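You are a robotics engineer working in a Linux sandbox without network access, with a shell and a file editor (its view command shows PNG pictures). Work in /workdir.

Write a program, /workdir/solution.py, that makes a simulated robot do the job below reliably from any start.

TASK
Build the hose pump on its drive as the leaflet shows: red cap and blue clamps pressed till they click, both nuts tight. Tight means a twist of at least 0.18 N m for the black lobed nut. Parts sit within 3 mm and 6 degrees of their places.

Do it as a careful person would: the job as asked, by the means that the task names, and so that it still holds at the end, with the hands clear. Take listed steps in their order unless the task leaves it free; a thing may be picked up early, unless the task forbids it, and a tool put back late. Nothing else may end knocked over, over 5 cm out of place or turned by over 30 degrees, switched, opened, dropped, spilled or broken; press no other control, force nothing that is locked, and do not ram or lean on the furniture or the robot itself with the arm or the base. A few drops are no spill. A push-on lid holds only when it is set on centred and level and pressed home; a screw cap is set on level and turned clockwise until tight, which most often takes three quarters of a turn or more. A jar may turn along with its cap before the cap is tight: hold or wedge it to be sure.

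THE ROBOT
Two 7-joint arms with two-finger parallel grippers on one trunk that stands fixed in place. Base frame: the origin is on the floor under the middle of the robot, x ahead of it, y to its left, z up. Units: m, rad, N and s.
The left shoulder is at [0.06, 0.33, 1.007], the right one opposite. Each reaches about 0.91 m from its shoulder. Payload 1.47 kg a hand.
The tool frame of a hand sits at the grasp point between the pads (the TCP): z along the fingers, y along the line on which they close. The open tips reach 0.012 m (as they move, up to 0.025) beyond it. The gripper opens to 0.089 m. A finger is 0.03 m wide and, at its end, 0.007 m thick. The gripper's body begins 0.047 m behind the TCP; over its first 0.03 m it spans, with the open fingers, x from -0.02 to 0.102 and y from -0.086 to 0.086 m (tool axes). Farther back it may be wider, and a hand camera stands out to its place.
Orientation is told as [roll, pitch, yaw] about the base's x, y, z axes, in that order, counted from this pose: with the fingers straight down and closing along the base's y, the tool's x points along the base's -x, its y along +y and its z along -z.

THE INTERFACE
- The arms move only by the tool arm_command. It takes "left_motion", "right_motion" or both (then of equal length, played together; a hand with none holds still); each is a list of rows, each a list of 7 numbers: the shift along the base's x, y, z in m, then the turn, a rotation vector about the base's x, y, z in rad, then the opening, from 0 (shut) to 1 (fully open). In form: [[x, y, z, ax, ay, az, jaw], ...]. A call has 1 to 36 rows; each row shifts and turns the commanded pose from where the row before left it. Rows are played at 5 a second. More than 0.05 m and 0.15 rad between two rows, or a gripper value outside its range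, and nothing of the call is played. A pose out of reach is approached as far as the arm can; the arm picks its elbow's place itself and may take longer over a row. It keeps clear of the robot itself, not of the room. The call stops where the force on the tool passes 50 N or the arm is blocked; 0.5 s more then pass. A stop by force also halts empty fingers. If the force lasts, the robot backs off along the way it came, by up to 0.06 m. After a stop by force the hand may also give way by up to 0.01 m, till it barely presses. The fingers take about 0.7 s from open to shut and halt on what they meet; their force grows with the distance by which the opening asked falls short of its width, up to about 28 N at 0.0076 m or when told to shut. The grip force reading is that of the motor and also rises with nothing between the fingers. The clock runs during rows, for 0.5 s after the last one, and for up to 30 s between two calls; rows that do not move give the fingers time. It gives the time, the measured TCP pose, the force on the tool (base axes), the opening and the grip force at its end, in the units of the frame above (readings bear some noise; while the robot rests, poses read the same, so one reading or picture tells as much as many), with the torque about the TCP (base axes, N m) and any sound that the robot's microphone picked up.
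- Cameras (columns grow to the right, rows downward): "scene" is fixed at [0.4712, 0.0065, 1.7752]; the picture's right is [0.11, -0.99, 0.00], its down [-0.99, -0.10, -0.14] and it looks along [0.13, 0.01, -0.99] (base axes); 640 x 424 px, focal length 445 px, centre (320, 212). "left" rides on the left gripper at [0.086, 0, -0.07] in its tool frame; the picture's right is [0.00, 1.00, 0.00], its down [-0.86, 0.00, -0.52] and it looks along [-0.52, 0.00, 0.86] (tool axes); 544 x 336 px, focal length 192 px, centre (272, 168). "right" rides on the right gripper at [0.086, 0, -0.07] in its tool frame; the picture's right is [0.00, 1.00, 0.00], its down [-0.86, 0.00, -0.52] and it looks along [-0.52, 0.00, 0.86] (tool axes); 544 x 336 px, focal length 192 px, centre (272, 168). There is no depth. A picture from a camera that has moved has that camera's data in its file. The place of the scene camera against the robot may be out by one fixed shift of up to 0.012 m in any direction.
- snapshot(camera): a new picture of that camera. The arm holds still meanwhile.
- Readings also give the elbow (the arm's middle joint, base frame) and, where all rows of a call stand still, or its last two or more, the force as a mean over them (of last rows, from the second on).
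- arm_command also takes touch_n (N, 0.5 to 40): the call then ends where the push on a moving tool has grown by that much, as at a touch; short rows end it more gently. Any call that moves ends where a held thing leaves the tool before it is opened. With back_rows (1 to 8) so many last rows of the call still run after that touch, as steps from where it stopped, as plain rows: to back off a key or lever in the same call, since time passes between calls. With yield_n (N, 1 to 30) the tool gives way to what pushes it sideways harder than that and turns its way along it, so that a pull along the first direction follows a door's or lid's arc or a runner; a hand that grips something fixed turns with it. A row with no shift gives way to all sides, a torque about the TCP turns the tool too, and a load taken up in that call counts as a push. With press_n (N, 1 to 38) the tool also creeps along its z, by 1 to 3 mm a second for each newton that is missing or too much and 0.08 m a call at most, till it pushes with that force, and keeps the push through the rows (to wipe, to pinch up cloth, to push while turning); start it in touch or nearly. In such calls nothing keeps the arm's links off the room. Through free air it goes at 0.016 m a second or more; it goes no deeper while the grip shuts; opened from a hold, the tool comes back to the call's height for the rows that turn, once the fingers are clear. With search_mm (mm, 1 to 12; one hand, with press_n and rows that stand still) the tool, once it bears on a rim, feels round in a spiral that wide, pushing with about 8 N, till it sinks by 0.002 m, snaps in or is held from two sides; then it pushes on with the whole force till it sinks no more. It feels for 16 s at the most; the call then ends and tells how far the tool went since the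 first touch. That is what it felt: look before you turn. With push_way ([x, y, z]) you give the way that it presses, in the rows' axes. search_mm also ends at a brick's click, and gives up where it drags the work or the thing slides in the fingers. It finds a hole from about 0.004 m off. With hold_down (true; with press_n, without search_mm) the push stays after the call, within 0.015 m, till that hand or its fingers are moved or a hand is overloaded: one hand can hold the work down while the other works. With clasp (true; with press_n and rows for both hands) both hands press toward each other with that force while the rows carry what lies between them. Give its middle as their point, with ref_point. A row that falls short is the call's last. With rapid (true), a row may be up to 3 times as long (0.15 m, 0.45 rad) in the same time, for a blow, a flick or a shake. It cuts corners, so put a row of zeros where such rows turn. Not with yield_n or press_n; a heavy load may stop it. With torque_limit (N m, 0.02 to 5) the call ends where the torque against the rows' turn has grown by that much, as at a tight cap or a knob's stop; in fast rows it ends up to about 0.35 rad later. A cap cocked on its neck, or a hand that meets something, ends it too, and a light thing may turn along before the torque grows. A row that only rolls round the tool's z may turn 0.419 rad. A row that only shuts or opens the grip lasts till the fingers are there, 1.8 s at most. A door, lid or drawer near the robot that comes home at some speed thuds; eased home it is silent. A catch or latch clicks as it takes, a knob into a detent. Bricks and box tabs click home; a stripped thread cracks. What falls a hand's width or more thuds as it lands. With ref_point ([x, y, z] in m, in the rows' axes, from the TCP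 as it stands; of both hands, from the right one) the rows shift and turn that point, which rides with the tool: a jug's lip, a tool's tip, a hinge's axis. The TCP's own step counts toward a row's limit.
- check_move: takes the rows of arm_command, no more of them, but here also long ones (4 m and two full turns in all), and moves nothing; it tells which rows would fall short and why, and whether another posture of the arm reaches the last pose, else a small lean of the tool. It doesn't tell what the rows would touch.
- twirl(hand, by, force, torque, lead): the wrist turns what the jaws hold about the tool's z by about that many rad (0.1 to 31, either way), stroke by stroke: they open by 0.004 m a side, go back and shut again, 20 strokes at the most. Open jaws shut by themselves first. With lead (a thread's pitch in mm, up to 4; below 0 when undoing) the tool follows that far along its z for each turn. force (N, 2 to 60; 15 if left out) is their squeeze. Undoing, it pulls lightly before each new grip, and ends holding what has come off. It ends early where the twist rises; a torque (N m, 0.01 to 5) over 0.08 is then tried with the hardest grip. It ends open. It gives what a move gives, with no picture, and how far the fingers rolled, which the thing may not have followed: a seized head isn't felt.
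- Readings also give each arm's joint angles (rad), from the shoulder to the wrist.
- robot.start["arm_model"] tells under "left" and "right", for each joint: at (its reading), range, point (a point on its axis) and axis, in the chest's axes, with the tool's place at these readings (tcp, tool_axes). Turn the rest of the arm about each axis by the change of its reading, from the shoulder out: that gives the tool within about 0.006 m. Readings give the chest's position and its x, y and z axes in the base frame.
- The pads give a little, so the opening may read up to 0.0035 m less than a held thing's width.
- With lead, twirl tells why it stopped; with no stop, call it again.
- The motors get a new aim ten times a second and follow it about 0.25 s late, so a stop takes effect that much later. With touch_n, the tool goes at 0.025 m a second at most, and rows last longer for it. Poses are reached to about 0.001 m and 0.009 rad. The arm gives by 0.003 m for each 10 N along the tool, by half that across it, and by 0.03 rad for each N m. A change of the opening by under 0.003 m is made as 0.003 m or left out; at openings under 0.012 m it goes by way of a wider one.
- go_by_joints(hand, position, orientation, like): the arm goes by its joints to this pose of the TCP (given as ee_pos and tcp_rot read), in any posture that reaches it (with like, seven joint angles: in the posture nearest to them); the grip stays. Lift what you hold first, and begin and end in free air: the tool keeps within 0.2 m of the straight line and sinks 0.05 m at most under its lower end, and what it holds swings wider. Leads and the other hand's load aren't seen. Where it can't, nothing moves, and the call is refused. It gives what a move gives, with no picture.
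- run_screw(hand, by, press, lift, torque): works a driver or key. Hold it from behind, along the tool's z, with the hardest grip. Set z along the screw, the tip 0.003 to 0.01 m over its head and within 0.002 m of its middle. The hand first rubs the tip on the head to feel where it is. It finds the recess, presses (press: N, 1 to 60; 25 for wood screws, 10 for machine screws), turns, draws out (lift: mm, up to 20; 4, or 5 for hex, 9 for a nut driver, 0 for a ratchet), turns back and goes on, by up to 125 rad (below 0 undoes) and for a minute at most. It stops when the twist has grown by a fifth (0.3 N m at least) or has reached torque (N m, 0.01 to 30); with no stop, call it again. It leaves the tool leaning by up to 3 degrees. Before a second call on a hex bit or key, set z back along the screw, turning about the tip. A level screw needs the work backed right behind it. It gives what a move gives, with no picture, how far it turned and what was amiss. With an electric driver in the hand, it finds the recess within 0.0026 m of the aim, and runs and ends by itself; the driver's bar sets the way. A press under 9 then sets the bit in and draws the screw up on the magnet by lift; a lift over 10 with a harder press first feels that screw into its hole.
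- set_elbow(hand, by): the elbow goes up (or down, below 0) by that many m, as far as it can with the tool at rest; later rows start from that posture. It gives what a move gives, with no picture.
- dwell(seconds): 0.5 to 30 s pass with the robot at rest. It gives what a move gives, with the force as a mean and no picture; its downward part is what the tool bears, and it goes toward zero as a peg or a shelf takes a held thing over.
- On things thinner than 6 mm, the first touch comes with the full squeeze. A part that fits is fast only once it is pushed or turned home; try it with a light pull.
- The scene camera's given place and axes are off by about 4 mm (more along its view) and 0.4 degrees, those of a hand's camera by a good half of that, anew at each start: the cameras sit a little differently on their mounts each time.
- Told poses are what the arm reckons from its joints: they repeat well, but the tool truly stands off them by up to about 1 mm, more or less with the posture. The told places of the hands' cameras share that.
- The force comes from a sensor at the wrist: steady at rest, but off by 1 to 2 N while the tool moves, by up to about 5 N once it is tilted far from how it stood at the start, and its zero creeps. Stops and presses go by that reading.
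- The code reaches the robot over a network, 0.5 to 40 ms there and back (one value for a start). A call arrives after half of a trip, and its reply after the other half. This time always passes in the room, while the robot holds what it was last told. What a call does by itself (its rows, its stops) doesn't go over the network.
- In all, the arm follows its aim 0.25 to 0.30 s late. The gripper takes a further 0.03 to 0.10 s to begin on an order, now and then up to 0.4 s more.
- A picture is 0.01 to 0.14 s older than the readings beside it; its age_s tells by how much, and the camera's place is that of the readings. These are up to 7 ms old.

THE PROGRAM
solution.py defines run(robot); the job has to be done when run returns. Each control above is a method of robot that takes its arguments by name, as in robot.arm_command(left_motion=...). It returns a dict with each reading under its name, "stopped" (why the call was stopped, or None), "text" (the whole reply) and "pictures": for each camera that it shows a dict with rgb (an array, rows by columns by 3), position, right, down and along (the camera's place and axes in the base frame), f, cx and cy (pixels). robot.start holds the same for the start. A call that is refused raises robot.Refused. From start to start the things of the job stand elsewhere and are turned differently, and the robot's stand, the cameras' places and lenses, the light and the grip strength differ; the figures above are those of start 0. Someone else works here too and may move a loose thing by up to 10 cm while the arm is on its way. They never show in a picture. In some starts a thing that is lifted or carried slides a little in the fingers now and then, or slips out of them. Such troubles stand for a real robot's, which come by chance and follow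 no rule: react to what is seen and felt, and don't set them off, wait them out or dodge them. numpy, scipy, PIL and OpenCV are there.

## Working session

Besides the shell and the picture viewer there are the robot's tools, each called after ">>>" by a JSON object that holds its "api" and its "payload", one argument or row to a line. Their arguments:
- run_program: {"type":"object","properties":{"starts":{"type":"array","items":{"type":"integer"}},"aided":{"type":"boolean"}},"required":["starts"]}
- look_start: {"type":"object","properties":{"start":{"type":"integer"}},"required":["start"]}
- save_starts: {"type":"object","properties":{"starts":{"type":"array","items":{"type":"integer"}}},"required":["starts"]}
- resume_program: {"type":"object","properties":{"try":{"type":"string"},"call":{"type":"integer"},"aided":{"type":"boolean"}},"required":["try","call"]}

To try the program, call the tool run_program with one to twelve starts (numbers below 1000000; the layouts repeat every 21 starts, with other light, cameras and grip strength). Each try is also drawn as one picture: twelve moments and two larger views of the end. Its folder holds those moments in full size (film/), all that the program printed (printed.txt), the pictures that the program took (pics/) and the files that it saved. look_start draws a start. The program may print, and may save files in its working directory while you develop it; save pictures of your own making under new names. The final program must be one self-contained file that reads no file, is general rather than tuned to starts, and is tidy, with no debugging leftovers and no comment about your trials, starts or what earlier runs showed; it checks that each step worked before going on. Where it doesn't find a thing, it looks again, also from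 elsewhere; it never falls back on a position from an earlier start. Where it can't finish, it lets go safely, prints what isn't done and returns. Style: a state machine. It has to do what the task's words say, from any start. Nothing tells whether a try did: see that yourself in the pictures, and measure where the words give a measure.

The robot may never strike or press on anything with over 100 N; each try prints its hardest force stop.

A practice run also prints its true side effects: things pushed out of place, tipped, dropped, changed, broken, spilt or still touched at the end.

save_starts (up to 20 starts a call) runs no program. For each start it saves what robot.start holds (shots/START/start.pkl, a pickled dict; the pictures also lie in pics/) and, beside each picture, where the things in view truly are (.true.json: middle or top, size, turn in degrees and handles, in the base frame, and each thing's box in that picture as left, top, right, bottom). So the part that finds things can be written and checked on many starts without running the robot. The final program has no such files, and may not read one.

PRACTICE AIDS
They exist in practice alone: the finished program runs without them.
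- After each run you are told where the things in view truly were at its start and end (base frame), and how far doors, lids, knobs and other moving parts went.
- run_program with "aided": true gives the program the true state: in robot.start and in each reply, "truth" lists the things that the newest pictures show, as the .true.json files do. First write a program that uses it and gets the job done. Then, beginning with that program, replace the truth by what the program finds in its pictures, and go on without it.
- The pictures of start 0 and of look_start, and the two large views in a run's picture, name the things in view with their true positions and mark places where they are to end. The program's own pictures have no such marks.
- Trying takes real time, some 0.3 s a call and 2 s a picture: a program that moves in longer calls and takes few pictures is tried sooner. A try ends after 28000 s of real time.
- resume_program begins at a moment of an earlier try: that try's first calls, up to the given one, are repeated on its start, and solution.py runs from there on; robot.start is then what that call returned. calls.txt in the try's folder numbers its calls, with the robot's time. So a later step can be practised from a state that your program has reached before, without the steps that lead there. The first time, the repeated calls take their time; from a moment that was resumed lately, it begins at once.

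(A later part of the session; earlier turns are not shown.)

```bash
cd /workdir && ls src tmp | head -120 && wc -l src/*.py && grep -n "front" src/g_plan.py
```

```text
src:
a_head.py
b_shapes.py
c_models.py
d_fit.py
e_find.py
f_arm.py
g_plan.py
h_job.py

tmp:
ba.py
ba1.pkl
ba2.pkl
ba2.py
base.py
build.py
colours.py
crops.py
dev_tail.py
dims.py
drop.py
e1.py
e10.py
e2.py
e3.py
e4.py
e5.py
ed.py
final.py
final_023.py
final_035.py
final_036.py
h100.pkl
h106.pkl
kin.py
lib.py
log.sh
mc.py
mount8False.pkl
mount8True.pkl
o1.txt
o2.txt
o3.txt
o4.txt
ortho.py
p_cap.png
p_clamp.png
p_cover.png
p_nut.png
p_plate.png
p_roller.png
p_rotor.png
p_track.png
peek.py
pics.py
pl.py
probe_head.py
q.py
rec.py
sheet.py
sheet0.png
sheet1.png
sheet2.png
sheet3.png
show.py
t1.py
t10.py
t11.py
t12.py
t13.py
t14.py
t15.py
t16.py
t17.py
t18.py
t19.py
t2.py
t20.py
t21.py
t22.py
t23.py
t3.py
t30.py
t31.py
t32.py
t33.py
t34.py
t35.py
t36.py
t4.py
t40.py
t41.py
t42.py
t43.py
t44.py
t45.py
t46.py
t47.py
t48.py
t49.py
t5.py
t50.py
t51.py
t7.py
t8.py
t9.py
tidy.py
tints.pkl
v.png
v1.png
v2.png
v3.png
v4.png
x1.py
x12.py
x2.py
x3.py
   96 src/a_head.py
  105 src/b_shapes.py
  154 src/c_models.py
  165 src/d_fit.py
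  144 src/e_find.py
  313 src/f_arm.py
  388 src/g_plan.py
  462 src/h_job.py
 1827 total
109:        self.front = self.leaflet = self.drive = None
150:        self.front, self.leaflet = find_front(view) or self.front, find_leaflet(view) or self.leaflet
183:                         if apart(thing, doubted) and (not self.front or self.front.inverse()(thing.middle)[0] > 0)]
281:        room, inland = taken.query(xy)[0], self.front.inverse()(at_height(xy, 0.0))[:, 0]
306:                gap = min(taken.query(hull[:, :2])[0].min(), self.front.inverse()(hull)[:, 0].min())
376:            if self.front.inverse()(corners + shift)[:, 0].min() < 0.015:
```

```bash
cd /workdir && cat src/h_job.py
```

```text
# ---------------------------------------------------------------- the job, as a state machine

HAND_MOUNT_FREE = slack(3, 3, 3, 0.4, 0.4, 0.4)
SCENE_MOUNT_FREE = slack(8, 8, 3, 0.1, 0.1, 0.3)
LOOKOUTS = [("left", -30), ("left", 0), ("right", 20), ("right", -5)]
MAX_TRIES = 30
STROKE = 0.05
SEATED, NUT_STARTED = 2.5 * MM, 8 * MM
SLIDES = [(0, 0), (4, 0), (9, 0), (-4, 0), (0, 9), (0, -9)]
NUT_TURN = 38.0


class Job:
    """Each state is a method that returns the next state."""

    def __init__(self, robot):
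        self.robot = robot
        self.left, self.right = Arm(robot, "left"), Arm(robot, "right")
        self.bench = Bench(self.left, self.right)
        self.scene, self.scene_mount = None, Pose()
        self.plan, self.surveyed, self.unfound, self.tries = None, False, 0, 0

    def run(self, state):
        while state:
            try:
                state = state()
            except (Setback, self.robot.Refused) as setback:
                print(f"Setback: {setback}.")
                self.tries += 1
                state = self.recover if self.tries < MAX_TRIES else self.give_up

    @property
    def step(self):
        return next((step for step in STEPS if step not in self.bench.built), None)

    @property
    def seat(self):
        return self.bench.seat(self.step, self.plan.seat)

    def take_turn(self, arm):
        (self.right if arm is self.left else self.left).park()
        return arm

    # measuring

    def look_round(self, arm, hover, opening, quarters):
        """Pictures from a pose, with the hand rolled by quarter turns and last unrolled."""
        points = self.bench.points()

        def free(pose, angle):
            return (abs(arm.twist(pose) - angle) < MAX_TWIST
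                    and all(arm.room(spun(pose, angle * k / 4), opening, points) > 6 * MM for k in range(1, 5)))

        for rise in np.arange(0, 0.1, 0.02):
            pose = arm.pulled_in(hover.shifted(UP * rise))
            angles = sorted((angle for angle in (-QUARTER, QUARTER, -HALF, HALF) if free(pose, angle)),
                            key=lambda angle: (abs(angle), abs(arm.twist(pose) - angle)))[:quarters]
            if angles:
                break
        angles = sorted(angles, key=abs)[::-1] + [0.0]
        arm.opening = opening
        if arm.load:
            arm.carry(spun(pose, angles[0]), points)
        elif pose.lean > 3.1:
            arm.travel(spun(pose, angles[0]))
        else:
            arm.travel(pose)
            arm.spin(angles[0])
        views = [arm.look()]
        for before, angle in zip(angles, angles[1:]):
            arm.spin(angle - before)
            views.append(arm.look())
        return views

    def refine(self, arm, views, thing):
        """Fits a thing to several views. The first time, that also shows how the camera sits on this hand."""
        mount_free = FIXED if arm.calibrated or len(views) < 3 else HAND_MOUNT_FREE
        free = slack(4, 4, 2 if mount_free is FIXED else 0.3, 0, 0, 4)
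        spreads = (2, 1.5, 1, 1, 1) if arm.calibrated else (8, 6, 4, 3, 2, 1.5, 1, 1, 1)
        others = self.bench.solids(without=thing)
        pose, thing.score = fit(views, *thing.solid, free, others, spreads, mount_free=mount_free)
        thing.pose = pose.shifted(UP * (thing.pose.t[2] - pose.t[2]))
        if mount_free is not FIXED and thing.score > SEEN:
            arm.mount, arm.calibrated = views[0].mount, True
        return thing.score > 0.3

    def locate_drive(self, views):
        """Measures the drive, and the rotor on it, from the left hand."""
        bench = self.bench
        if not (any(bench.follow_drive(view, 0.25) for view in views[::-1])
                and self.refine(self.left, views, bench.drive)):
            raise Setback("the drive is not where it was")
        if self.step and self.step.on_rotor:
            square = bench.square_rotor()
            guesses = [bench.drive.pose @ square.turned(UP * play * DEG) for play in (-5, 0, 5)]
            rotor, _ = best_of(views, ROTOR.prisms + ROLLERS_ON_ROTOR[:len(bench.built) - 1], guesses,
                               slack(0.5, 0.5, 1.5, 0, 0, 5), [bench.drive.solid])
            rotor = bench.drive.pose.inverse() @ rotor
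            bench.built[STEPS[0]] = Pose.level(*rotor.t[:2], square.t[2], rotor.yaw)

    def note_hold(self):
        """Sees how the part looks in the fingers while it still rests on the bench."""
        grip, arm = self.plan.grip, self.plan.grip.arm
        grip.seen, _ = fit([arm.own_view(arm.look())], grip.kind.prisms, grip.held, slack(1.5, 1, 1.5, 0.5, 1, 4))
        if grip.kind.large:
            up = arm.pose.R[2]
            grip.held = grip.seen.shifted(up * (up @ (grip.held.t - grip.seen.t)))

    def check_hold(self, view):
        """Sees whether the part has slid in the fingers. Only a large part shows well enough for finer changes."""
        grip, arm = self.plan.grip, self.plan.grip.arm
        views, prisms = [arm.own_view(view)], grip.kind.prisms
        guesses = [grip.seen.shifted(-arm.pose.R[2] * down * MM).turned(Y * pitch * DEG, np.zeros(3))
                   for down, pitch in SLIDES]
        slid, slid_support = best_of(views, prisms, guesses, slack(0.7, 0.5, 3, 0.5, 4, 3))
        kept, support = fit(views, prisms, grip.seen, slack(0.7, 0.7, 0.7, 0.5, 1, 2))
        has_slid = slid_support > max(support + 0.15, SEEN)
        if has_slid or grip.kind.large:
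            seen = slid if has_slid else kept
            grip.held, grip.seen = seen @ grip.seen.inverse() @ grip.held, seen

    def height(self):
        """How far the held part is over its seat."""
        return self.left.pose.t[2] - self.plan.grip.tool_at(self.seat).t[2]

    def seen_seated(self):
        """Whether a picture from between the open fingers shows the part in its seat."""
        kind, seat, views, others = self.step.kind, self.seat, [self.left.look()], self.bench.solids()
        aside = at_height((self.plan.grip.in_hand(self.left.pose).pose.t - seat.t)[:2], 0.0)
        guesses = [seat.shifted(shift + UP * rise).turned(UP * yaw * DEG)
                   for shift, rise, yaw in product((0, aside), self.step.rises, (0, 20, 40) if kind is NUT else [0])]
        free = slack(0.7, 0.7, 3, 0.5, 0.5, 4)
        part = max((Thing(kind, *fit(views, kind.prisms, guess, free, others, WIDE)) for guess in guesses),
                   key=lambda thing: merit(views, thing, others))
        return part.score > 0.22 and part.pose.t[2] - seat.t[2] < 4 * MM

    # states: finding things

    def survey(self):
        """Clears the scene camera's view and looks for what the parts stand among."""
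        bench = self.bench
        self.left.park()
        self.right.park()
        picture = self.robot.snapshot(camera="scene")["pictures"]["scene"]
        axes = Rotation.from_matrix(np.array([picture["right"], picture["down"], picture["along"]]).T).as_matrix()
        self.scene = View(picture, Pose(axes, picture["position"]), self.scene_mount)
        bench.find_setting(self.scene)
        if bench.follow_drive(self.scene, 1.0):
            return self.measure_drive
        self.scene = None
        return self.search

    def measure_drive(self):
        """Looks at the drive from over it, and for parts that may have fallen onto it."""
        bench, arm = self.bench, self.take_turn(self.left)
        lost = [kind for kind in PARTS if kind in bench.upset and bench.missing(kind)]
        over = at_height(bench.drive.pose.t[:2], TRAVEL_Z + 0.03)
        hover = tool_pose(over, bearing(over - arm.shoulder))
        views = self.look_round(arm, hover, JAW, 1 if arm.calibrated and not lost else 3)
        self.locate_drive(views)
        for kind in lost:
            bench.search_pump(views, kind)
        return self.take_stock if self.scene else self.choose

    def take_stock(self):
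        """Corrects the scene camera's place by the measured drive, and finds the parts in its picture."""
        bench, view, self.scene = self.bench, self.scene, None
        _, support = fit([view], *bench.drive.solid, FIXED, bench.solids(without=bench.drive), (6, 4, 3, 2, 1.5, 1),
                         mount_free=SCENE_MOUNT_FREE)
        if support > SEEN:
            self.scene_mount = view.mount
        view.mount = self.scene_mount
        bench.find_setting(view)
        bench.observe(view, WORK_LOW, WORK_HIGH, bench.doubted)
        return self.search

    def search(self):
        """Looks for whatever is missing with the hands' cameras, from several places."""
        bench = self.bench
        for name, azimuth in LOOKOUTS:
            if bench.drive and not bench.missing(*PARTS):
                break
            arm = self.take_turn(getattr(self, name))
            spot = at_height((arm.shoulder + 0.6 * heading(azimuth * DEG))[:2], 0.96)
            for view in self.look_round(arm, tool_pose(spot, azimuth * DEG), JAW, 3):
                if bench.drive is None:
                    bench.follow_drive(view, 1.0)
                bench.observe(view, spot[:2] - 0.3, spot[:2] + 0.3)
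        self.surveyed, self.unfound = True, bench.missing(*PARTS)
        if self.unfound:
            bench.doubted.clear()
        return self.choose

    # states: deciding

    def choose(self):
        bench = self.bench
        self.tries += 1
        if self.tries > MAX_TRIES:
            return self.give_up
        if self.step is None:
            return self.finish
        if self.tries > MAX_TRIES // 4:
            bench.may_have_fallen(self.step.kind)
        if bench.drive is None or bench.front is None:
            raise Setback("the drive or the bench's edge is not to be seen")
        if not self.left.calibrated:
            return self.measure_drive
        if not self.surveyed or bench.missing(*PARTS) > self.unfound:
            return self.survey
        self.plan = bench.plan_for(self.step)
        if self.plan is None:
            self.tries += MAX_TRIES // 5
            bench.doubt(self.step.kind)
            raise Setback(f"no way is found to fetch the {self.step.kind.name}")
        return self.approach

    # states: taking and leaving

    def approach(self):
        """Looks at the thing from over it, and checks that the planned grip still fits."""
        plan, bench = self.plan, self.bench
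        thing, grip, arm = plan.thing, plan.grip, self.take_turn(plan.grip.arm)
        opening, expected = grip.opening, Thing(thing.kind, thing.pose)
        with bench.attempt(grip):
            views = self.look_round(arm, grip.tool.shifted(UP * HOVER), opening, 1 if arm.calibrated else 2)
        if thing is bench.drive:
            self.locate_drive(views)
        else:
            nearby = expected.middle[:2] - 0.14, expected.middle[:2] + 0.14
            bench.observe(views[-1], *nearby)
            if thing in bench.loose:
                bench.check_pose(views, thing)
                if not self.refine(arm, views, thing):
                    bench.forget(thing)
                    bench.observe(views[-1], *nearby)
            if thing not in bench.loose:
                bench.doubted.append(expected.middle)
                return self.choose
        if length(thing.middle - expected.middle) > 0.015 or thing.up @ expected.up < 0.9:
            return self.choose
        plan.grip = grip = grip.renewed(thing)
        points = bench.points(without=thing)
        room = min(arm.room(grip.tool.shifted(UP * rise), opening, points) for rise in np.arange(0, HOVER, 5 * MM))
        if room < (ROOM_ON_PUMP if thing.on_pump else ROOM_TO_TAKE) / 2 or not arm.reaches(grip.tool, strain=1):
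            bench.failed_grips.append(grip)
            return self.choose
        return self.grasp

    def grasp(self):
        thing, grip, arm = self.plan.thing, self.plan.grip, self.plan.grip.arm
        with self.bench.attempt(grip):
            arm.move(arm.pulled_in(grip.tool.shifted(UP * HOVER)), grip.tool.shifted(UP * (HOVER - 0.01)), step=0.02)
            arm.raise_elbow()
            if arm.lower([(arm.pose.t[2] - grip.tool.t[2], 4 * MM)], touch=6):
                raise Setback(f"the fingers met something at the {thing.kind.name}")
            arm.set_jaws(0)
            if abs(arm.width - grip.width) > 3 * MM:
                arm.release(GAP_TO_TAKE)
                raise Setback(f"the fingers missed the {thing.kind.name}")
        grip.shut_on(thing, arm.pose)
        if thing is self.bench.drive:
            return self.drag
        arm.load = grip
        self.bench.loose.remove(thing)
        self.note_hold()
        return self.set_down if self.plan.seat is None else self.align

    def drag(self):
        """Slides the drive by its shaft, no farther in one stroke than the shaft stays between the pads."""
        arm, drive = self.left, self.bench.drive
        shift = at_height((self.plan.goal.t - drive.pose.t)[:2], 0.0)
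        stroke = unit(shift) * min(length(shift) + 0.012, STROKE)
        try:
            arm.move(arm.pose.shifted(stroke), step=5 * MM)
        finally:
            arm.release(GAP_TO_TAKE)
        drive.pose = drive.pose.shifted(0.7 * stroke)
        arm.move(arm.pose.shifted(UP * 0.06), step=0.02)
        return self.measure_drive

    def set_down(self):
        bench, plan = self.bench, self.plan
        thing, grip, arm, goal = plan.thing, plan.grip, plan.grip.arm, plan.goal
        arm.carry(grip.tool_at(goal).shifted(UP * CARRY_HEIGHT), bench.points())
        self.check_hold(arm.look())
        arm.move(grip.tool_at(goal).shifted(UP * CARRY_HEIGHT), step=0.01)
        arm.lower([(arm.pose.t[2] - grip.tool_at(goal).t[2] - 8 * MM, 4 * MM), (12 * MM, 1 * MM)], touch=3)
        if arm.pose.t[2] - grip.tool_at(goal).t[2] > 9 * MM:
            bench.doubted.append(goal.t)
            raise Setback(f"something lies where the {thing.kind.name} was to go")
        thing.pose = thing.kind.resting(goal.R, grip.in_hand(arm.pose).middle[:2])
        bench.loose.append(thing)
        arm.release(GAP_TO_TAKE)
        arm.move(arm.pose.shifted(UP * HOVER), step=0.02)
        return self.choose

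    # states: building

    def align(self):
        """Brings the part over its seat, measuring both on the way down."""
        bench, arm, grip, step = self.bench, self.left, self.plan.grip, self.step
        top = max(thing.hull[:, 2].max() for thing in bench.assembly())
        rise = top + 8 * MM - Thing(step.kind, self.seat).floor
        views = self.look_round(arm, grip.tool_at(self.seat).shifted(UP * rise), 0, 1)
        self.locate_drive(views)
        self.check_hold(views[-1])
        if not arm.reaches(grip.tool_at(self.seat), strain=1):
            raise Setback(f"the seat of the {step.kind.name} is out of reach")
        arm.move(grip.tool_at(self.seat).shifted(UP * self.height()), step=0.015)
        if arm.lower([(self.height() - step.entry - 6 * MM, 4 * MM)], touch=6):
            raise Setback(f"something is in the way to the seat of the {step.kind.name}")
        for _ in range(2):
            arm.move(grip.tool_at(self.seat).shifted(UP * (step.entry + 5 * MM)), step=0.015)
            views.append(arm.look())
            self.locate_drive(views)
            self.check_hold(views[-1])
        arm.move(grip.tool_at(self.seat).shifted(UP * (step.entry + 4 * MM)))
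        return self.insert

    def insert(self):
        """Lowers the part till it touches; where that is too early, feels round for the way in."""
        arm, step = self.left, self.step
        arm.clicked = False
        legs = [(self.height() - step.entry + 4 * MM, 1 * MM), (step.entry - 7 * MM, 3 * MM), (6 * MM, 1 * MM)]
        arm.lower(legs, touch=5)
        if self.height() > (NUT_STARTED if step.kind is NUT else SEATED):
            arm.feel_in()
        if step.kind is NUT:
            return self.start_nut
        if self.height() > SEATED:
            arm.lower([(self.height() + 2 * MM, 2 * MM)], touch=8)
        if self.height() > 2 * SEATED:
            return self.withdraw
        if step.kind is PLATE:
            self.bench.built[STEPS[0]] = self.bench.square_rotor()
            arm.spin(wrap(arm.pose.yaw - self.plan.grip.tool_at(self.seat).yaw))
        arm.release(GAP_TO_LEAVE)
        if step.kind in (CAP, CLAMP):
            return self.press
        if self.seen_seated():
            return self.leave
        arm.take_again(self.plan.grip)
        return self.withdraw

    def withdraw(self):
        """Lifts a part that did not go in; it is set down and taken anew."""
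        self.left.move(self.left.pose.shifted(UP * (self.step.entry + 0.015 - self.height())), step=GENTLE)
        raise Setback(f"the {self.step.kind.name} did not go into its seat")

    def press(self):
        """Makes a part click home. With no click it is taken again, and withdrawn unless it holds."""
        arm, grip = self.left, self.plan.grip
        left_at = arm.pose
        if arm.clicked or arm.press_home(Thing(self.step.kind, self.seat), grip.tool_at(self.seat).R):
            return self.leave
        clear = arm.pose.shifted(UP * 0.015)
        arm.move(clear, Pose(left_at.R, at_height(left_at.t[:2], clear.t[2])), step=GENTLE)
        arm.set_jaws(grip.width + GAP_TO_LEAVE)
        arm.lower([(arm.pose.t[2] - left_at.t[2], 3 * MM)], touch=6)
        arm.take_again(grip)
        if not arm.held_fast():
            return self.withdraw
        arm.release(GAP_TO_LEAVE)
        return self.leave

    def start_nut(self):
        """Turns the nut onto the thread. The fingers stay shut till a light pull shows that it has caught."""
        arm = self.left
        for _ in range(3):
            arm.spin(0.6)
            if arm.held_fast():
                return self.tighten
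            arm.spin(-0.6)
            arm.lower([(self.height() - 4 * MM, 1 * MM)], touch=5)
            arm.feel_in()
        return self.withdraw

    def tighten(self):
        """Runs the nut down its stud till the twist rises; asks for less twist if the pads slip on it."""
        arm, rolled, torque = self.left, 0.0, 0.26
        arm.load = None
        for _ in range(7):
            turned, stopped = arm.twirl(max(NUT_TURN + 6 - rolled, 5), torque)
            rolled += turned
            if arm.width < self.plan.grip.width / 2:
                raise Setback("the nut is no longer between the fingers")
            if stopped:
                if "torque asked" in stopped and (abs(rolled - NUT_TURN) < 4 or self.seen_seated()):
                    return self.leave
                break
            if rolled > NUT_TURN + 5:
                torque = max(torque - 0.03, 0.2)
        return self.unscrew

    def unscrew(self):
        """Takes off a nut that did not come tight on the cover."""
        arm, grip = self.left, self.plan.grip
        for _ in range(4):
            arm.twirl(-31, 0.4)
            if arm.width < grip.width + 3 * MM:
                arm.take_again(grip)
                return self.withdraw
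        return self.give_up

    def leave(self):
        bench, arm, step = self.bench, self.left, self.step
        bench.built[step] = step.seats[self.plan.seat]
        bench.failed_grips.clear()
        self.tries = 0
        arm.move(arm.pose.shifted(UP * 0.06), step=GENTLE)
        return self.press_again if arm.popped and step.kind in (CAP, CLAMP, TRACK) else self.choose

    def press_again(self):
        """Something was heard to come unclipped: presses the clipped parts again, and sees that they are there."""
        bench, arm = self.bench, self.left
        arm.clicked = arm.popped = False
        for step in [step for step in bench.built if step.kind in (CAP, CLAMP)]:
            part = Thing(step.kind, bench.drive.pose @ bench.built[step])
            clicked = arm.press_home(part, arm.pose.R)
            arm.move(arm.overhead(arm.pose).shifted(UP * 0.01), step=GENTLE)
            if clicked:
                break
            colour, share = arm.look().colour(part)
            if share > 0.2 and colour < 0.3:
                del bench.built[step]
                bench.may_have_fallen(step.kind)
        return self.choose

    # states: troubles and the end

    def recover(self):
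        """Gets the hands clear, sets down what they hold, and looks at everything again."""
        self.surveyed = False
        if self.plan:
            self.bench.may_have_fallen(self.plan.thing.kind)
        for arm in (self.left, self.right):
            if not arm.parked:
                arm.move(arm.overhead(arm.pose), step=0.02)
            if arm.load:
                self.plan = first(first(self.bench.placings(self.plan.thing, arm.load, ring)) for ring in RINGS)
                if self.plan is None:
                    raise Setback("there is no room to set the part down")
                return self.set_down
        return self.survey

    def give_up(self):
        with suppress(Setback, self.robot.Refused):
            if self.recover() == self.set_down:
                self.set_down()
        with suppress(Setback, self.robot.Refused):
            self.finish()
        print("Not done:", ", ".join(step.kind.name for step in STEPS if step not in self.bench.built))

    def finish(self):
        self.left.park()
        self.right.park()


def run(robot):
    job = Job(robot)
    job.run(job.survey)
```

```bash
cd /workdir && cat src/g_plan.py
```

```text
# ---------------------------------------------------------------- the leaflet's steps, and how to grip for them

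class Step:
    """One part and its seat, on the drive or on the rotor.

    entry: how far over its seat the part first meets what guides it.
    turns: in how many ways, turned about the upright, it fits there.
    """

    def __init__(self, kind, xy, z, entry, turns, on_rotor=False):
        self.kind, self.entry, self.on_rotor = kind, entry * MM, on_rotor
        self.rises = np.arange(0, self.entry + 4 * MM, 4 * MM)
        lie = Y_UP @ Pose(t=(0, 16.5 * MM, -6 * MM)) if kind is CLAMP else Pose()
        self.seats = [Pose.level(*np.multiply(xy, MM), z * MM, k * FULL / turns) @ lie for k in range(turns)]


STEPS = [Step(ROTOR, (0, 0), DECK + 2, 52.5, 4),
         *(Step(ROLLER, xy, 5, 28, 24, on_rotor=True) for xy in PINS),
         Step(PLATE, (0, 0), 26, 27, 4, on_rotor=True),
         Step(CAP, (0, 0), 103, 9.5, 24),
         *(Step(CLAMP, xy, DECK, 9, 2) for xy in SOCKETS),
         Step(TRACK, (0, 0), DECK, 51.5, 1),
         Step(COVER, (0, 0), DECK + 36, 15.5, 1),
         *(Step(NUT, xy, DECK + 41, 10.5, 24) for xy in STUDS)]
PUMP = np.vstack([DRIVE.hull] + [(STEPS[0].seats[0] if step.on_rotor else Pose())(step.seats[0](step.kind.hull))
                                 for step in STEPS])
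GAP_TO_TAKE, GAP_TO_LEAVE = 16 * MM, 5 * MM
ROOM_TO_TAKE, ROOM_ON_PUMP = 4 * MM, 0.8 * MM
HOVER = 0.05
TILTS, STEEP_TILTS = [0, 10, 20, 30, 38, 45], [60, 52]
RINGS = [(0.38, 0.68), (0.68, 0.78), (0.78, 1.2)]


def best_first(rated_options):
    return [option for _, option in sorted(rated_options, key=lambda pair: -pair[0])]


def apart(thing, spots):
    return all(length(thing.middle - spot) > 0.018 for spot in spots)


def gap_to(corners, thing):
    """How far a thing lies from the patch of bench that these points span."""
    patch = cv2.convexHull(np.float32(corners[:, :2]))
    return -cv2.pointPolygonTest(patch, tuple(map(float, thing.middle[:2])), True) - thing.kind.radius


class Grip:
    """A way for one arm to hold a thing.

    tool, opening: the tool's pose for it, and how far the fingers are open on the way there.
    held, seen: the thing's pose in the tool's frame, and how that appears to the hand's camera.
    """

    def __init__(self, arm, thing, pinch, facing, tilt):
        self.arm, self.kind, self.pinch, self.width = arm, thing.kind, pinch, pinch.width
        self.facing, self.tilt = facing, tilt
        self.opening = pinch.width + (GAP_TO_LEAVE if thing.on_pump else GAP_TO_TAKE)
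        centre = thing.pose(pinch.centre)
        corner = math.copysign(15 * MM, -tilt)
        ahead = corner * max(0.0, 1 - abs(tilt) / (45 * DEG))
        if tilt > 50 * DEG and not thing.upright:
            ahead = 2 * MM if thing.up[2] < -0.9 else -4 * MM
        height = thing.floor + (thing.kind.tips if thing.upright else 1.5 * MM)
        if thing.kind.large:
            centre = centre + thing.kind.tips * thing.up
            height = centre[2] + abs(corner) * math.sin(thing.lean)
        tool = tool_pose(at_height((centre + ahead * heading(facing))[:2], height), facing, tilt)
        self.tool = tool @ Pose(t=(-corner, 0, -tip_reach(pinch.width)))
        self.held = self.seen = self.tool.inverse() @ thing.pose

    def renewed(self, thing):
        """The same grip on the thing as it is now known to lie."""
        across = bearing(thing.pose.R @ self.pinch.axis)
        return Grip(self.arm, thing, self.pinch, self.facing + wrap(across + QUARTER - self.facing, HALF), self.tilt)

    def resembles(self, other):
        return (other.arm is self.arm and length(self.tool.t - other.tool.t) < 0.03
                and length(self.tool.turn_to(other.tool)) < 12 * DEG)

    def shut_on(self, thing, tool):
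        """Notes where the thing lies in the hand once the fingers have pushed it to their middle."""
        held = tool.inverse() @ thing.pose
        centre, across = held(self.pinch.centre), held.R @ self.pinch.axis
        if self.pinch.flat:
            held = held.turned(np.cross(across, Y) * np.sign(across[1]), centre)
        self.held = held.shifted(-Y * centre[1])

    def in_hand(self, tool):
        return Thing(self.kind, tool @ self.held)

    def tool_at(self, pose):
        """The tool's pose when the held thing has this pose."""
        return pose @ self.held.inverse()


class Plan:
    """To take a thing with a grip and bring it to a pose: on the bench, or as the seat of a step."""

    def __init__(self, thing, grip, goal, seat=None):
        self.thing, self.grip, self.goal, self.seat = thing, grip, goal, seat


class Bench:
    """What is known to stand where, and what the arms can do about it."""

    def __init__(self, left, right):
        self.left, self.arms = left, (left, right)
        self.front = self.leaflet = self.drive = None
        self.loose, self.built, self.doubted, self.failed_grips, self.upset = [], {}, [], [], set()

    @contextmanager
    def attempt(self, grip):
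        """Counts the grip as failed, unless what is done with it runs to its end."""
        self.failed_grips.append(grip)
        yield
        self.failed_grips.pop()

    def on_drive(self, step, pose):
        """A pose of a step's part, which is kept relative to what carries it, in the drive's frame."""
        return self.built[STEPS[0]] @ pose if step.on_rotor else pose

    def riders(self):
        return [(step.kind, self.on_drive(step, pose)) for step, pose in self.built.items()]

    def assembly(self):
        return [self.drive] + [Thing(kind, self.drive.pose @ pose) for kind, pose in self.riders()]

    def things(self, without=None):
        things = [self.leaflet, *(self.assembly() if self.drive else ()), *self.loose]
        return [thing for thing in things if thing is not None and thing is not without]

    def solids(self, without=None):
        return [thing.solid for thing in self.things(without)]

    def points(self, without=None):
        return np.vstack([np.zeros((0, 3))] + [thing.hull for thing in self.things(without)])

    def seat(self, step, index=0):
        return self.drive.pose @ self.on_drive(step, step.seats[index])

    def square_rotor(self):
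        """The rotor's pose on the drive in the middle of its play on the shaft."""
        return min(STEPS[0].seats, key=lambda seat: length(seat.turn_to(self.built[STEPS[0]])))

    def missing(self, *kinds):
        return sum(kind.count for kind in kinds) - sum(thing.kind in kinds for thing in self.things())

    def find_setting(self, view):
        self.front, self.leaflet = find_front(view) or self.front, find_leaflet(view) or self.leaflet

    def follow_drive(self, view, distance):
        """Whether the view shows the drive, where it was or up to some distance from there."""
        low, high = WORK_LOW, WORK_HIGH
        if self.drive:
            pose, support = fit([view], *self.drive.solid, slack(10, 10, 1, 0, 0, 4), self.solids(without=self.drive),
                                (10, 6, 4, 3, 2, 1.5, 1))
            if support > 0.4:
                self.drive.pose = Pose.level(*pose.t[:2], BENCH_Z, pose.yaw)
                return True
            low, high = np.maximum(low, pose.t[:2] - distance), np.minimum(high, pose.t[:2] + distance)
        found = find_things(view, DRIVE, low, high, [self.leaflet] if self.leaflet else [],
                            [(kind.prisms, pose) for kind, pose in self.riders()])
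        if found:
            self.drive = self.drive or found[0]
            self.drive.pose = found[0].pose
        return bool(found)

    def observe(self, view, low, high, doubted=()):
        """Brings up to date what lies loose between two corners of the bench."""
        free = slack(6, 6, 0, 0, 0, 10)
        for thing in list(self.loose):
            others, xy = self.solids(without=thing), thing.middle[:2]
            if (low < xy).all() and (xy < high).all() and view.colour(thing, others)[1] > 0.8:
                seen = Thing(thing.kind, *fit([view], *thing.solid, free, others, (5, 3, 2, 1.5, 1, 1)))
                if merit([view], seen, others) > SEEN:
                    thing.pose = seen.pose
                elif view.colour(thing, others)[0] < 0.5 or thing.kind is PLATE:
                    self.forget(thing)
        for kind in PARTS:
            if self.missing(kind):
                found = [thing for thing in find_things(view, kind, low, high, self.things(), upset=kind in self.upset)
                         if apart(thing, doubted) and (not self.front or self.front.inverse()(thing.middle)[0] > 0)]
                self.loose += found[:self.missing(kind)]

    def search_pump(self, views, kind):
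        """Looks for a part that has fallen onto the pump: into a seat for its kind, or anywhere over the deck."""
        steps = [step for step in STEPS[:None if self.built else 1] if step.kind is kind and step not in self.built]
        guesses = [guess for step in steps for rise in step.rises
                   for guess in guesses_at(kind, self.seat(step).shifted(UP * rise))]
        deck, others = self.drive.hull[:, :2], self.solids()
        for view, floor in product(views, BENCH_Z + np.arange(DECK, 115, 8) * MM):
            found = find_things(view, kind, deck.min(0), deck.max(0), self.things(), upset=True, floor=floor, least=0.2)
            guesses += [thing.pose for thing in found]
        free = slack(4, 4, 4, 12 * kind.large, 12 * kind.large, 8)
        things = [Thing(kind, *fit(views, kind.prisms, guess, free, others, (10, 7, *WIDE))) for guess in guesses]
        taken = self.doubted + [thing.middle for thing in self.things() if thing.kind is kind]
        merits = [(merit(views, thing, others), thing) for thing in things
                  if hidden(thing.middle[None], thing.middle - UP, [self.drive.solid]) and apart(thing, taken)]
        self.loose += best_first(pair for pair in merits if pair[0] > SEEN_ON_PUMP)[:1]

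    def may_have_fallen(self, kind):
        """From now on, things of this kind are looked for wherever and however they can come to rest."""
        self.upset.add(kind)

    def forget(self, thing):
        """Takes a thing off the list; if it did not rest as such things come, the search allows for that."""
        self.loose.remove(thing)
        if thing.pose.lean > 0.5:
            self.may_have_fallen(thing.kind)

    def doubt(self, kind):
        """Forgets the loose things of a kind, so that they are looked for anew and from elsewhere."""
        self.may_have_fallen(kind)
        self.doubted += [thing.middle for thing in self.loose if thing.kind is kind]
        self.loose = [thing for thing in self.loose if thing.kind is not kind]

    def check_pose(self, views, thing):
        """Sees just where a thing is, which way up it lies if it may have fallen over, and then how it is turned."""
        kind, others = thing.kind, self.solids(without=thing)

        def settle(guesses, spreads):
            kept = best_fit(views, kind, [thing.pose], lambda _: others)
            tries = [kept] + [best_fit(views, kind, [guess], lambda _: others, spreads) for guess in guesses]
            thing.pose = max(tries, key=lambda tried: evidence(views, tried, others) + (tried is kept)).pose

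        shifted = [thing.pose.shifted(6 * MM * heading(k * QUARTER)) for k in range(4)]
        fallen = lies_at(kind, thing.middle[:2], thing.floor) if kind in self.upset else []
        settle(shifted + fallen, (10, 7, 5, 3, 2, 1.5, 1))
        settle(guesses_at(kind, thing.pose), (2, 1.5, 1))

    def ease(self, arm, tool, opening, points, need, rise=HOVER):
        """How comfortable a pose is for an arm, in mm of room less penalties; None if it will not do."""
        if not (arm.reaches(tool) and arm.reaches(tool.shifted(UP * rise)) and arm.spare_height(tool, opening) > 0):
            return None
        room = arm.room(tool, opening, points)
        if room < need:
            return None
        span, _, roll, _, _ = arm.posture(tool)
        return min(room, 15 * MM) / MM - 0.4 * roll ** 2 - max(0, span - 0.62) / (4 * MM)

    def rated_grips(self, thing, arms, tilts, points, need):
        """The grips with which the thing can be taken where it lies, each with how comfortable it is."""
        pinches = [pinch for pinch in thing.kind.pinches if abs(thing.pose.R[2] @ pinch.axis) < 0.12]
        for tilt, arm, pinch, side in product(tilts, arms, pinches, (-1, 1)):
            grip = Grip(arm, thing, pinch, bearing(thing.pose.R @ pinch.axis) + side * QUARTER, tilt * DEG)
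            failures = sum(map(grip.resembles, self.failed_grips))
            ease = self.ease(arm, grip.tool, grip.opening, points, need)
            if ease is not None and failures < 2 and arm.room(grip.tool, grip.opening, thing.hull) > 1 * MM:
                yield ease - 0.12 * abs(tilt) - 20 * failures, grip

    def grips(self, thing, arms, tilts, points=None):
        """The grips with which the thing can be taken among the others, the most comfortable first."""
        points = self.points(without=thing) if points is None else points
        tilts, need = ([0], ROOM_ON_PUMP) if thing.on_pump else (tilts, ROOM_TO_TAKE)
        return best_first(self.rated_grips(thing, arms, tilts, points, need))

    def hemmed_in(self, thing, drive, need):
        """Whether the pump, once it is built at this pose, would keep both hands from the thing."""
        return not any(self.rated_grips(thing, self.arms, TILTS, drive(PUMP), need))

    def building(self, thing, step):
        """A plan that takes the thing straight to its seat, if the left arm can do that."""
        points = self.points(without=thing)
        for grip in self.grips(thing, [self.left], [0]) if thing.upright else ():
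            options = []
            for index in range(len(step.seats)):
                tool = grip.tool_at(self.seat(step, index))
                ease = self.ease(self.left, tool, grip.width + GAP_TO_LEAVE, points, ROOM_ON_PUMP, step.entry + 0.01)
                if ease is not None:
                    options.append((ease, index))
            if options:
                index = max(options)[1]
                return Plan(thing, grip, self.seat(step, index), index)
        return None

    def spots(self, thing, arm, reach, ring, taken):
        """Places for the thing within this arm's reach and a ring round the left shoulder, the roomiest first."""
        xy = Chart((0.3, -0.35), (0.85, 0.6), 0.01).xy.reshape(-1, 2)
        far, radius = length(xy - self.left.shoulder[:2]), thing.kind.radius
        room, inland = taken.query(xy)[0], self.front.inverse()(at_height(xy, 0.0))[:, 0]
        usable = ((np.minimum(room, inland) > 0.65 * radius + 0.015) & (far > ring[0]) & (far < ring[1])
                  & (length(xy - arm.shoulder[:2]) < reach))
        worth = np.minimum(room - radius, 1.5 * (inland - radius)).clip(max=0.07) - 0.06 * length(xy - thing.middle[:2])
        for _ in range(8):
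            if not usable.any():
                return
            best = xy[usable][worth[usable].argmax()]
            usable &= length(xy - best) > 0.04
            yield best

    def placings(self, thing, grip, ring, stand_up=False, keep_free=()):
        """Plans that set the thing down with this grip, as it lay or up to a quarter turn nearer to upright."""
        points, arm, swing = self.points(without=thing), grip.arm, min(thing.lean, QUARTER) * stand_up
        tilt = grip.tilt - swing
        if stand_up and grip.in_hand(tool_pose(grip.tool.t, 0, tilt)).lean > thing.lean - swing + 20 * DEG:
            return
        taken = cKDTree(np.vstack([points, *self.doubted, *keep_free])[:, :2])
        for xy in self.spots(thing, arm, 0.7 + 0.2 * max(tilt, 0), ring, taken):
            options = []
            for facing in np.arange(0, FULL, 30 * DEG):
                goal = thing.kind.resting(tool_pose(grip.tool.t, facing, tilt).R @ grip.held.R, xy)
                goal = goal.shifted(UP * max(0, 0.5 * MM - arm.spare_height(grip.tool_at(goal), grip.width)))
                ease = self.ease(arm, grip.tool_at(goal), grip.width + GAP_TO_TAKE, points, 8 * MM)
                hull = goal(thing.kind.hull)
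                gap = min(taken.query(hull[:, :2])[0].min(), self.front.inverse()(hull)[:, 0].min())
                if ease is not None and gap > 0.014:
                    options.append((ease, Plan(thing, grip, goal)))
            yield from best_first(options)

    def moves(self, thing, stand_up=False, keep_free=()):
        """Plans that take the thing to another place on the bench."""
        tried, tilts = Counter(), STEEP_TILTS if stand_up else TILTS + STEEP_TILTS
        for ring, grip in product(RINGS, self.grips(thing, self.arms, tilts)):
            tried[ring, grip.arm, grip.tilt] += 1
            if tried[ring, grip.arm, grip.tilt] < 4:
                yield from self.placings(thing, grip, ring, stand_up, keep_free)

    def route(self, thing, step, depth):
        """The first of so many moves, after which the thing can be built in, or is no longer upside down."""
        if depth == 0:
            return self.building(thing, step)
        stand_up = depth == 1 and not thing.upright
        for plan in islice(self.moves(thing, stand_up), 60):
            pose, thing.pose = thing.pose, plan.goal
            follows = (stand_up and not thing.upright) or self.route(thing, step, depth - 1)
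            thing.pose = pose
            if follows:
                return plan
        return None

    def plan_for(self, step):
        """What to do next for this step."""
        if not self.within_reach(self.drive.pose, 0.69):
            return self.sliding()
        astray = [thing for thing in self.loose
                  if thing.on_pump or (not self.built and self.hemmed_in(thing, self.drive.pose, 6 * MM))]
        things = sorted((thing for thing in self.loose if thing.kind is step.kind),
                        key=lambda thing: (not thing.upright, length(thing.middle - self.left.shoulder)))
        return first(chain((first(self.moves(thing)) or self.freeing(thing) for thing in astray),
                           (self.route(thing, step, depth) for depth in range(3) for thing in things),
                           map(self.freeing, things)))

    def freeing(self, thing):
        """A plan that moves what keeps the hands from a thing: a part beside it, or the drive while it is bare."""
        fixed = np.vstack([other.hull for other in self.things() if other not in self.loose])
        for grip in self.grips(thing, self.arms, TILTS, fixed)[:10]:
            in_way = [other for other in self.loose if other is not thing
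                      and grip.arm.room(grip.tool, grip.opening, other.hull) < ROOM_TO_TAKE]
            plan = self.clearing(in_way, [np.linspace(grip.tool.t, grip.tool(-0.15 * UP), 6)])
            if plan:
                return plan
        if not self.built and self.hemmed_in(thing, self.drive.pose, 6 * MM):
            return self.sliding(away_from=thing)
        return None

    def clearing(self, things, keep_free):
        """A plan that moves one of these things away, if all of them can be moved."""
        plans = [first(self.moves(thing, keep_free=keep_free)) for thing in things]
        return plans[0] if plans and all(plans) else None

    def within_reach(self, drive, limit):
        """Whether the left arm, fingers down, gets over the studs, the sockets and the track's legs."""
        spots = drive(at_height(np.array(STUDS + SOCKETS + [(49, -30), (-49, -30)]) * MM, 0.0))
        return length((spots - self.left.shoulder)[:, :2]).max() < limit

    def sliding(self, away_from=None):
        """A plan that slides the drive within reach and off a thing with the least ado, or first clears its way."""
        drive, options = self.drive.pose, []
        corners = drive(at_height(DRIVE.prisms[0].loops[0], 0.0))
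        gaps = {thing: gap_to(corners, thing) for thing in self.loose}
        for xy in Chart((-0.24, -0.16), (0.01, 0.17), 0.01).xy.reshape(-1, 2):
            shift = at_height(xy, 0.0)
            if not self.within_reach(drive.shifted(shift), 0.675):
                continue
            if self.front.inverse()(corners + shift)[:, 0].min() < 0.015:
                continue
            lane = np.vstack([corners, corners + shift])
            in_way = [thing for thing, gap in gaps.items() if gap_to(lane, thing) < min(gap - 1 * MM, 0.015)]
            options.append((-length(shift) - 0.04 * len(in_way), (shift, in_way)))
        options = ((shift, in_way) for shift, in_way in best_first(options)
                   if not (away_from and self.hemmed_in(away_from, drive.shifted(shift), 8 * MM)))
        grip = first(self.grips(self.drive, [self.left], TILTS))
        plans = (self.clearing(in_way, [self.drive.hull + shift * share for share in (0.33, 0.67, 1)]) if in_way
                 else Plan(self.drive, grip, drive.shifted(shift)) for shift, in_way in islice(options, 40))
        return grip and first(plans)
```

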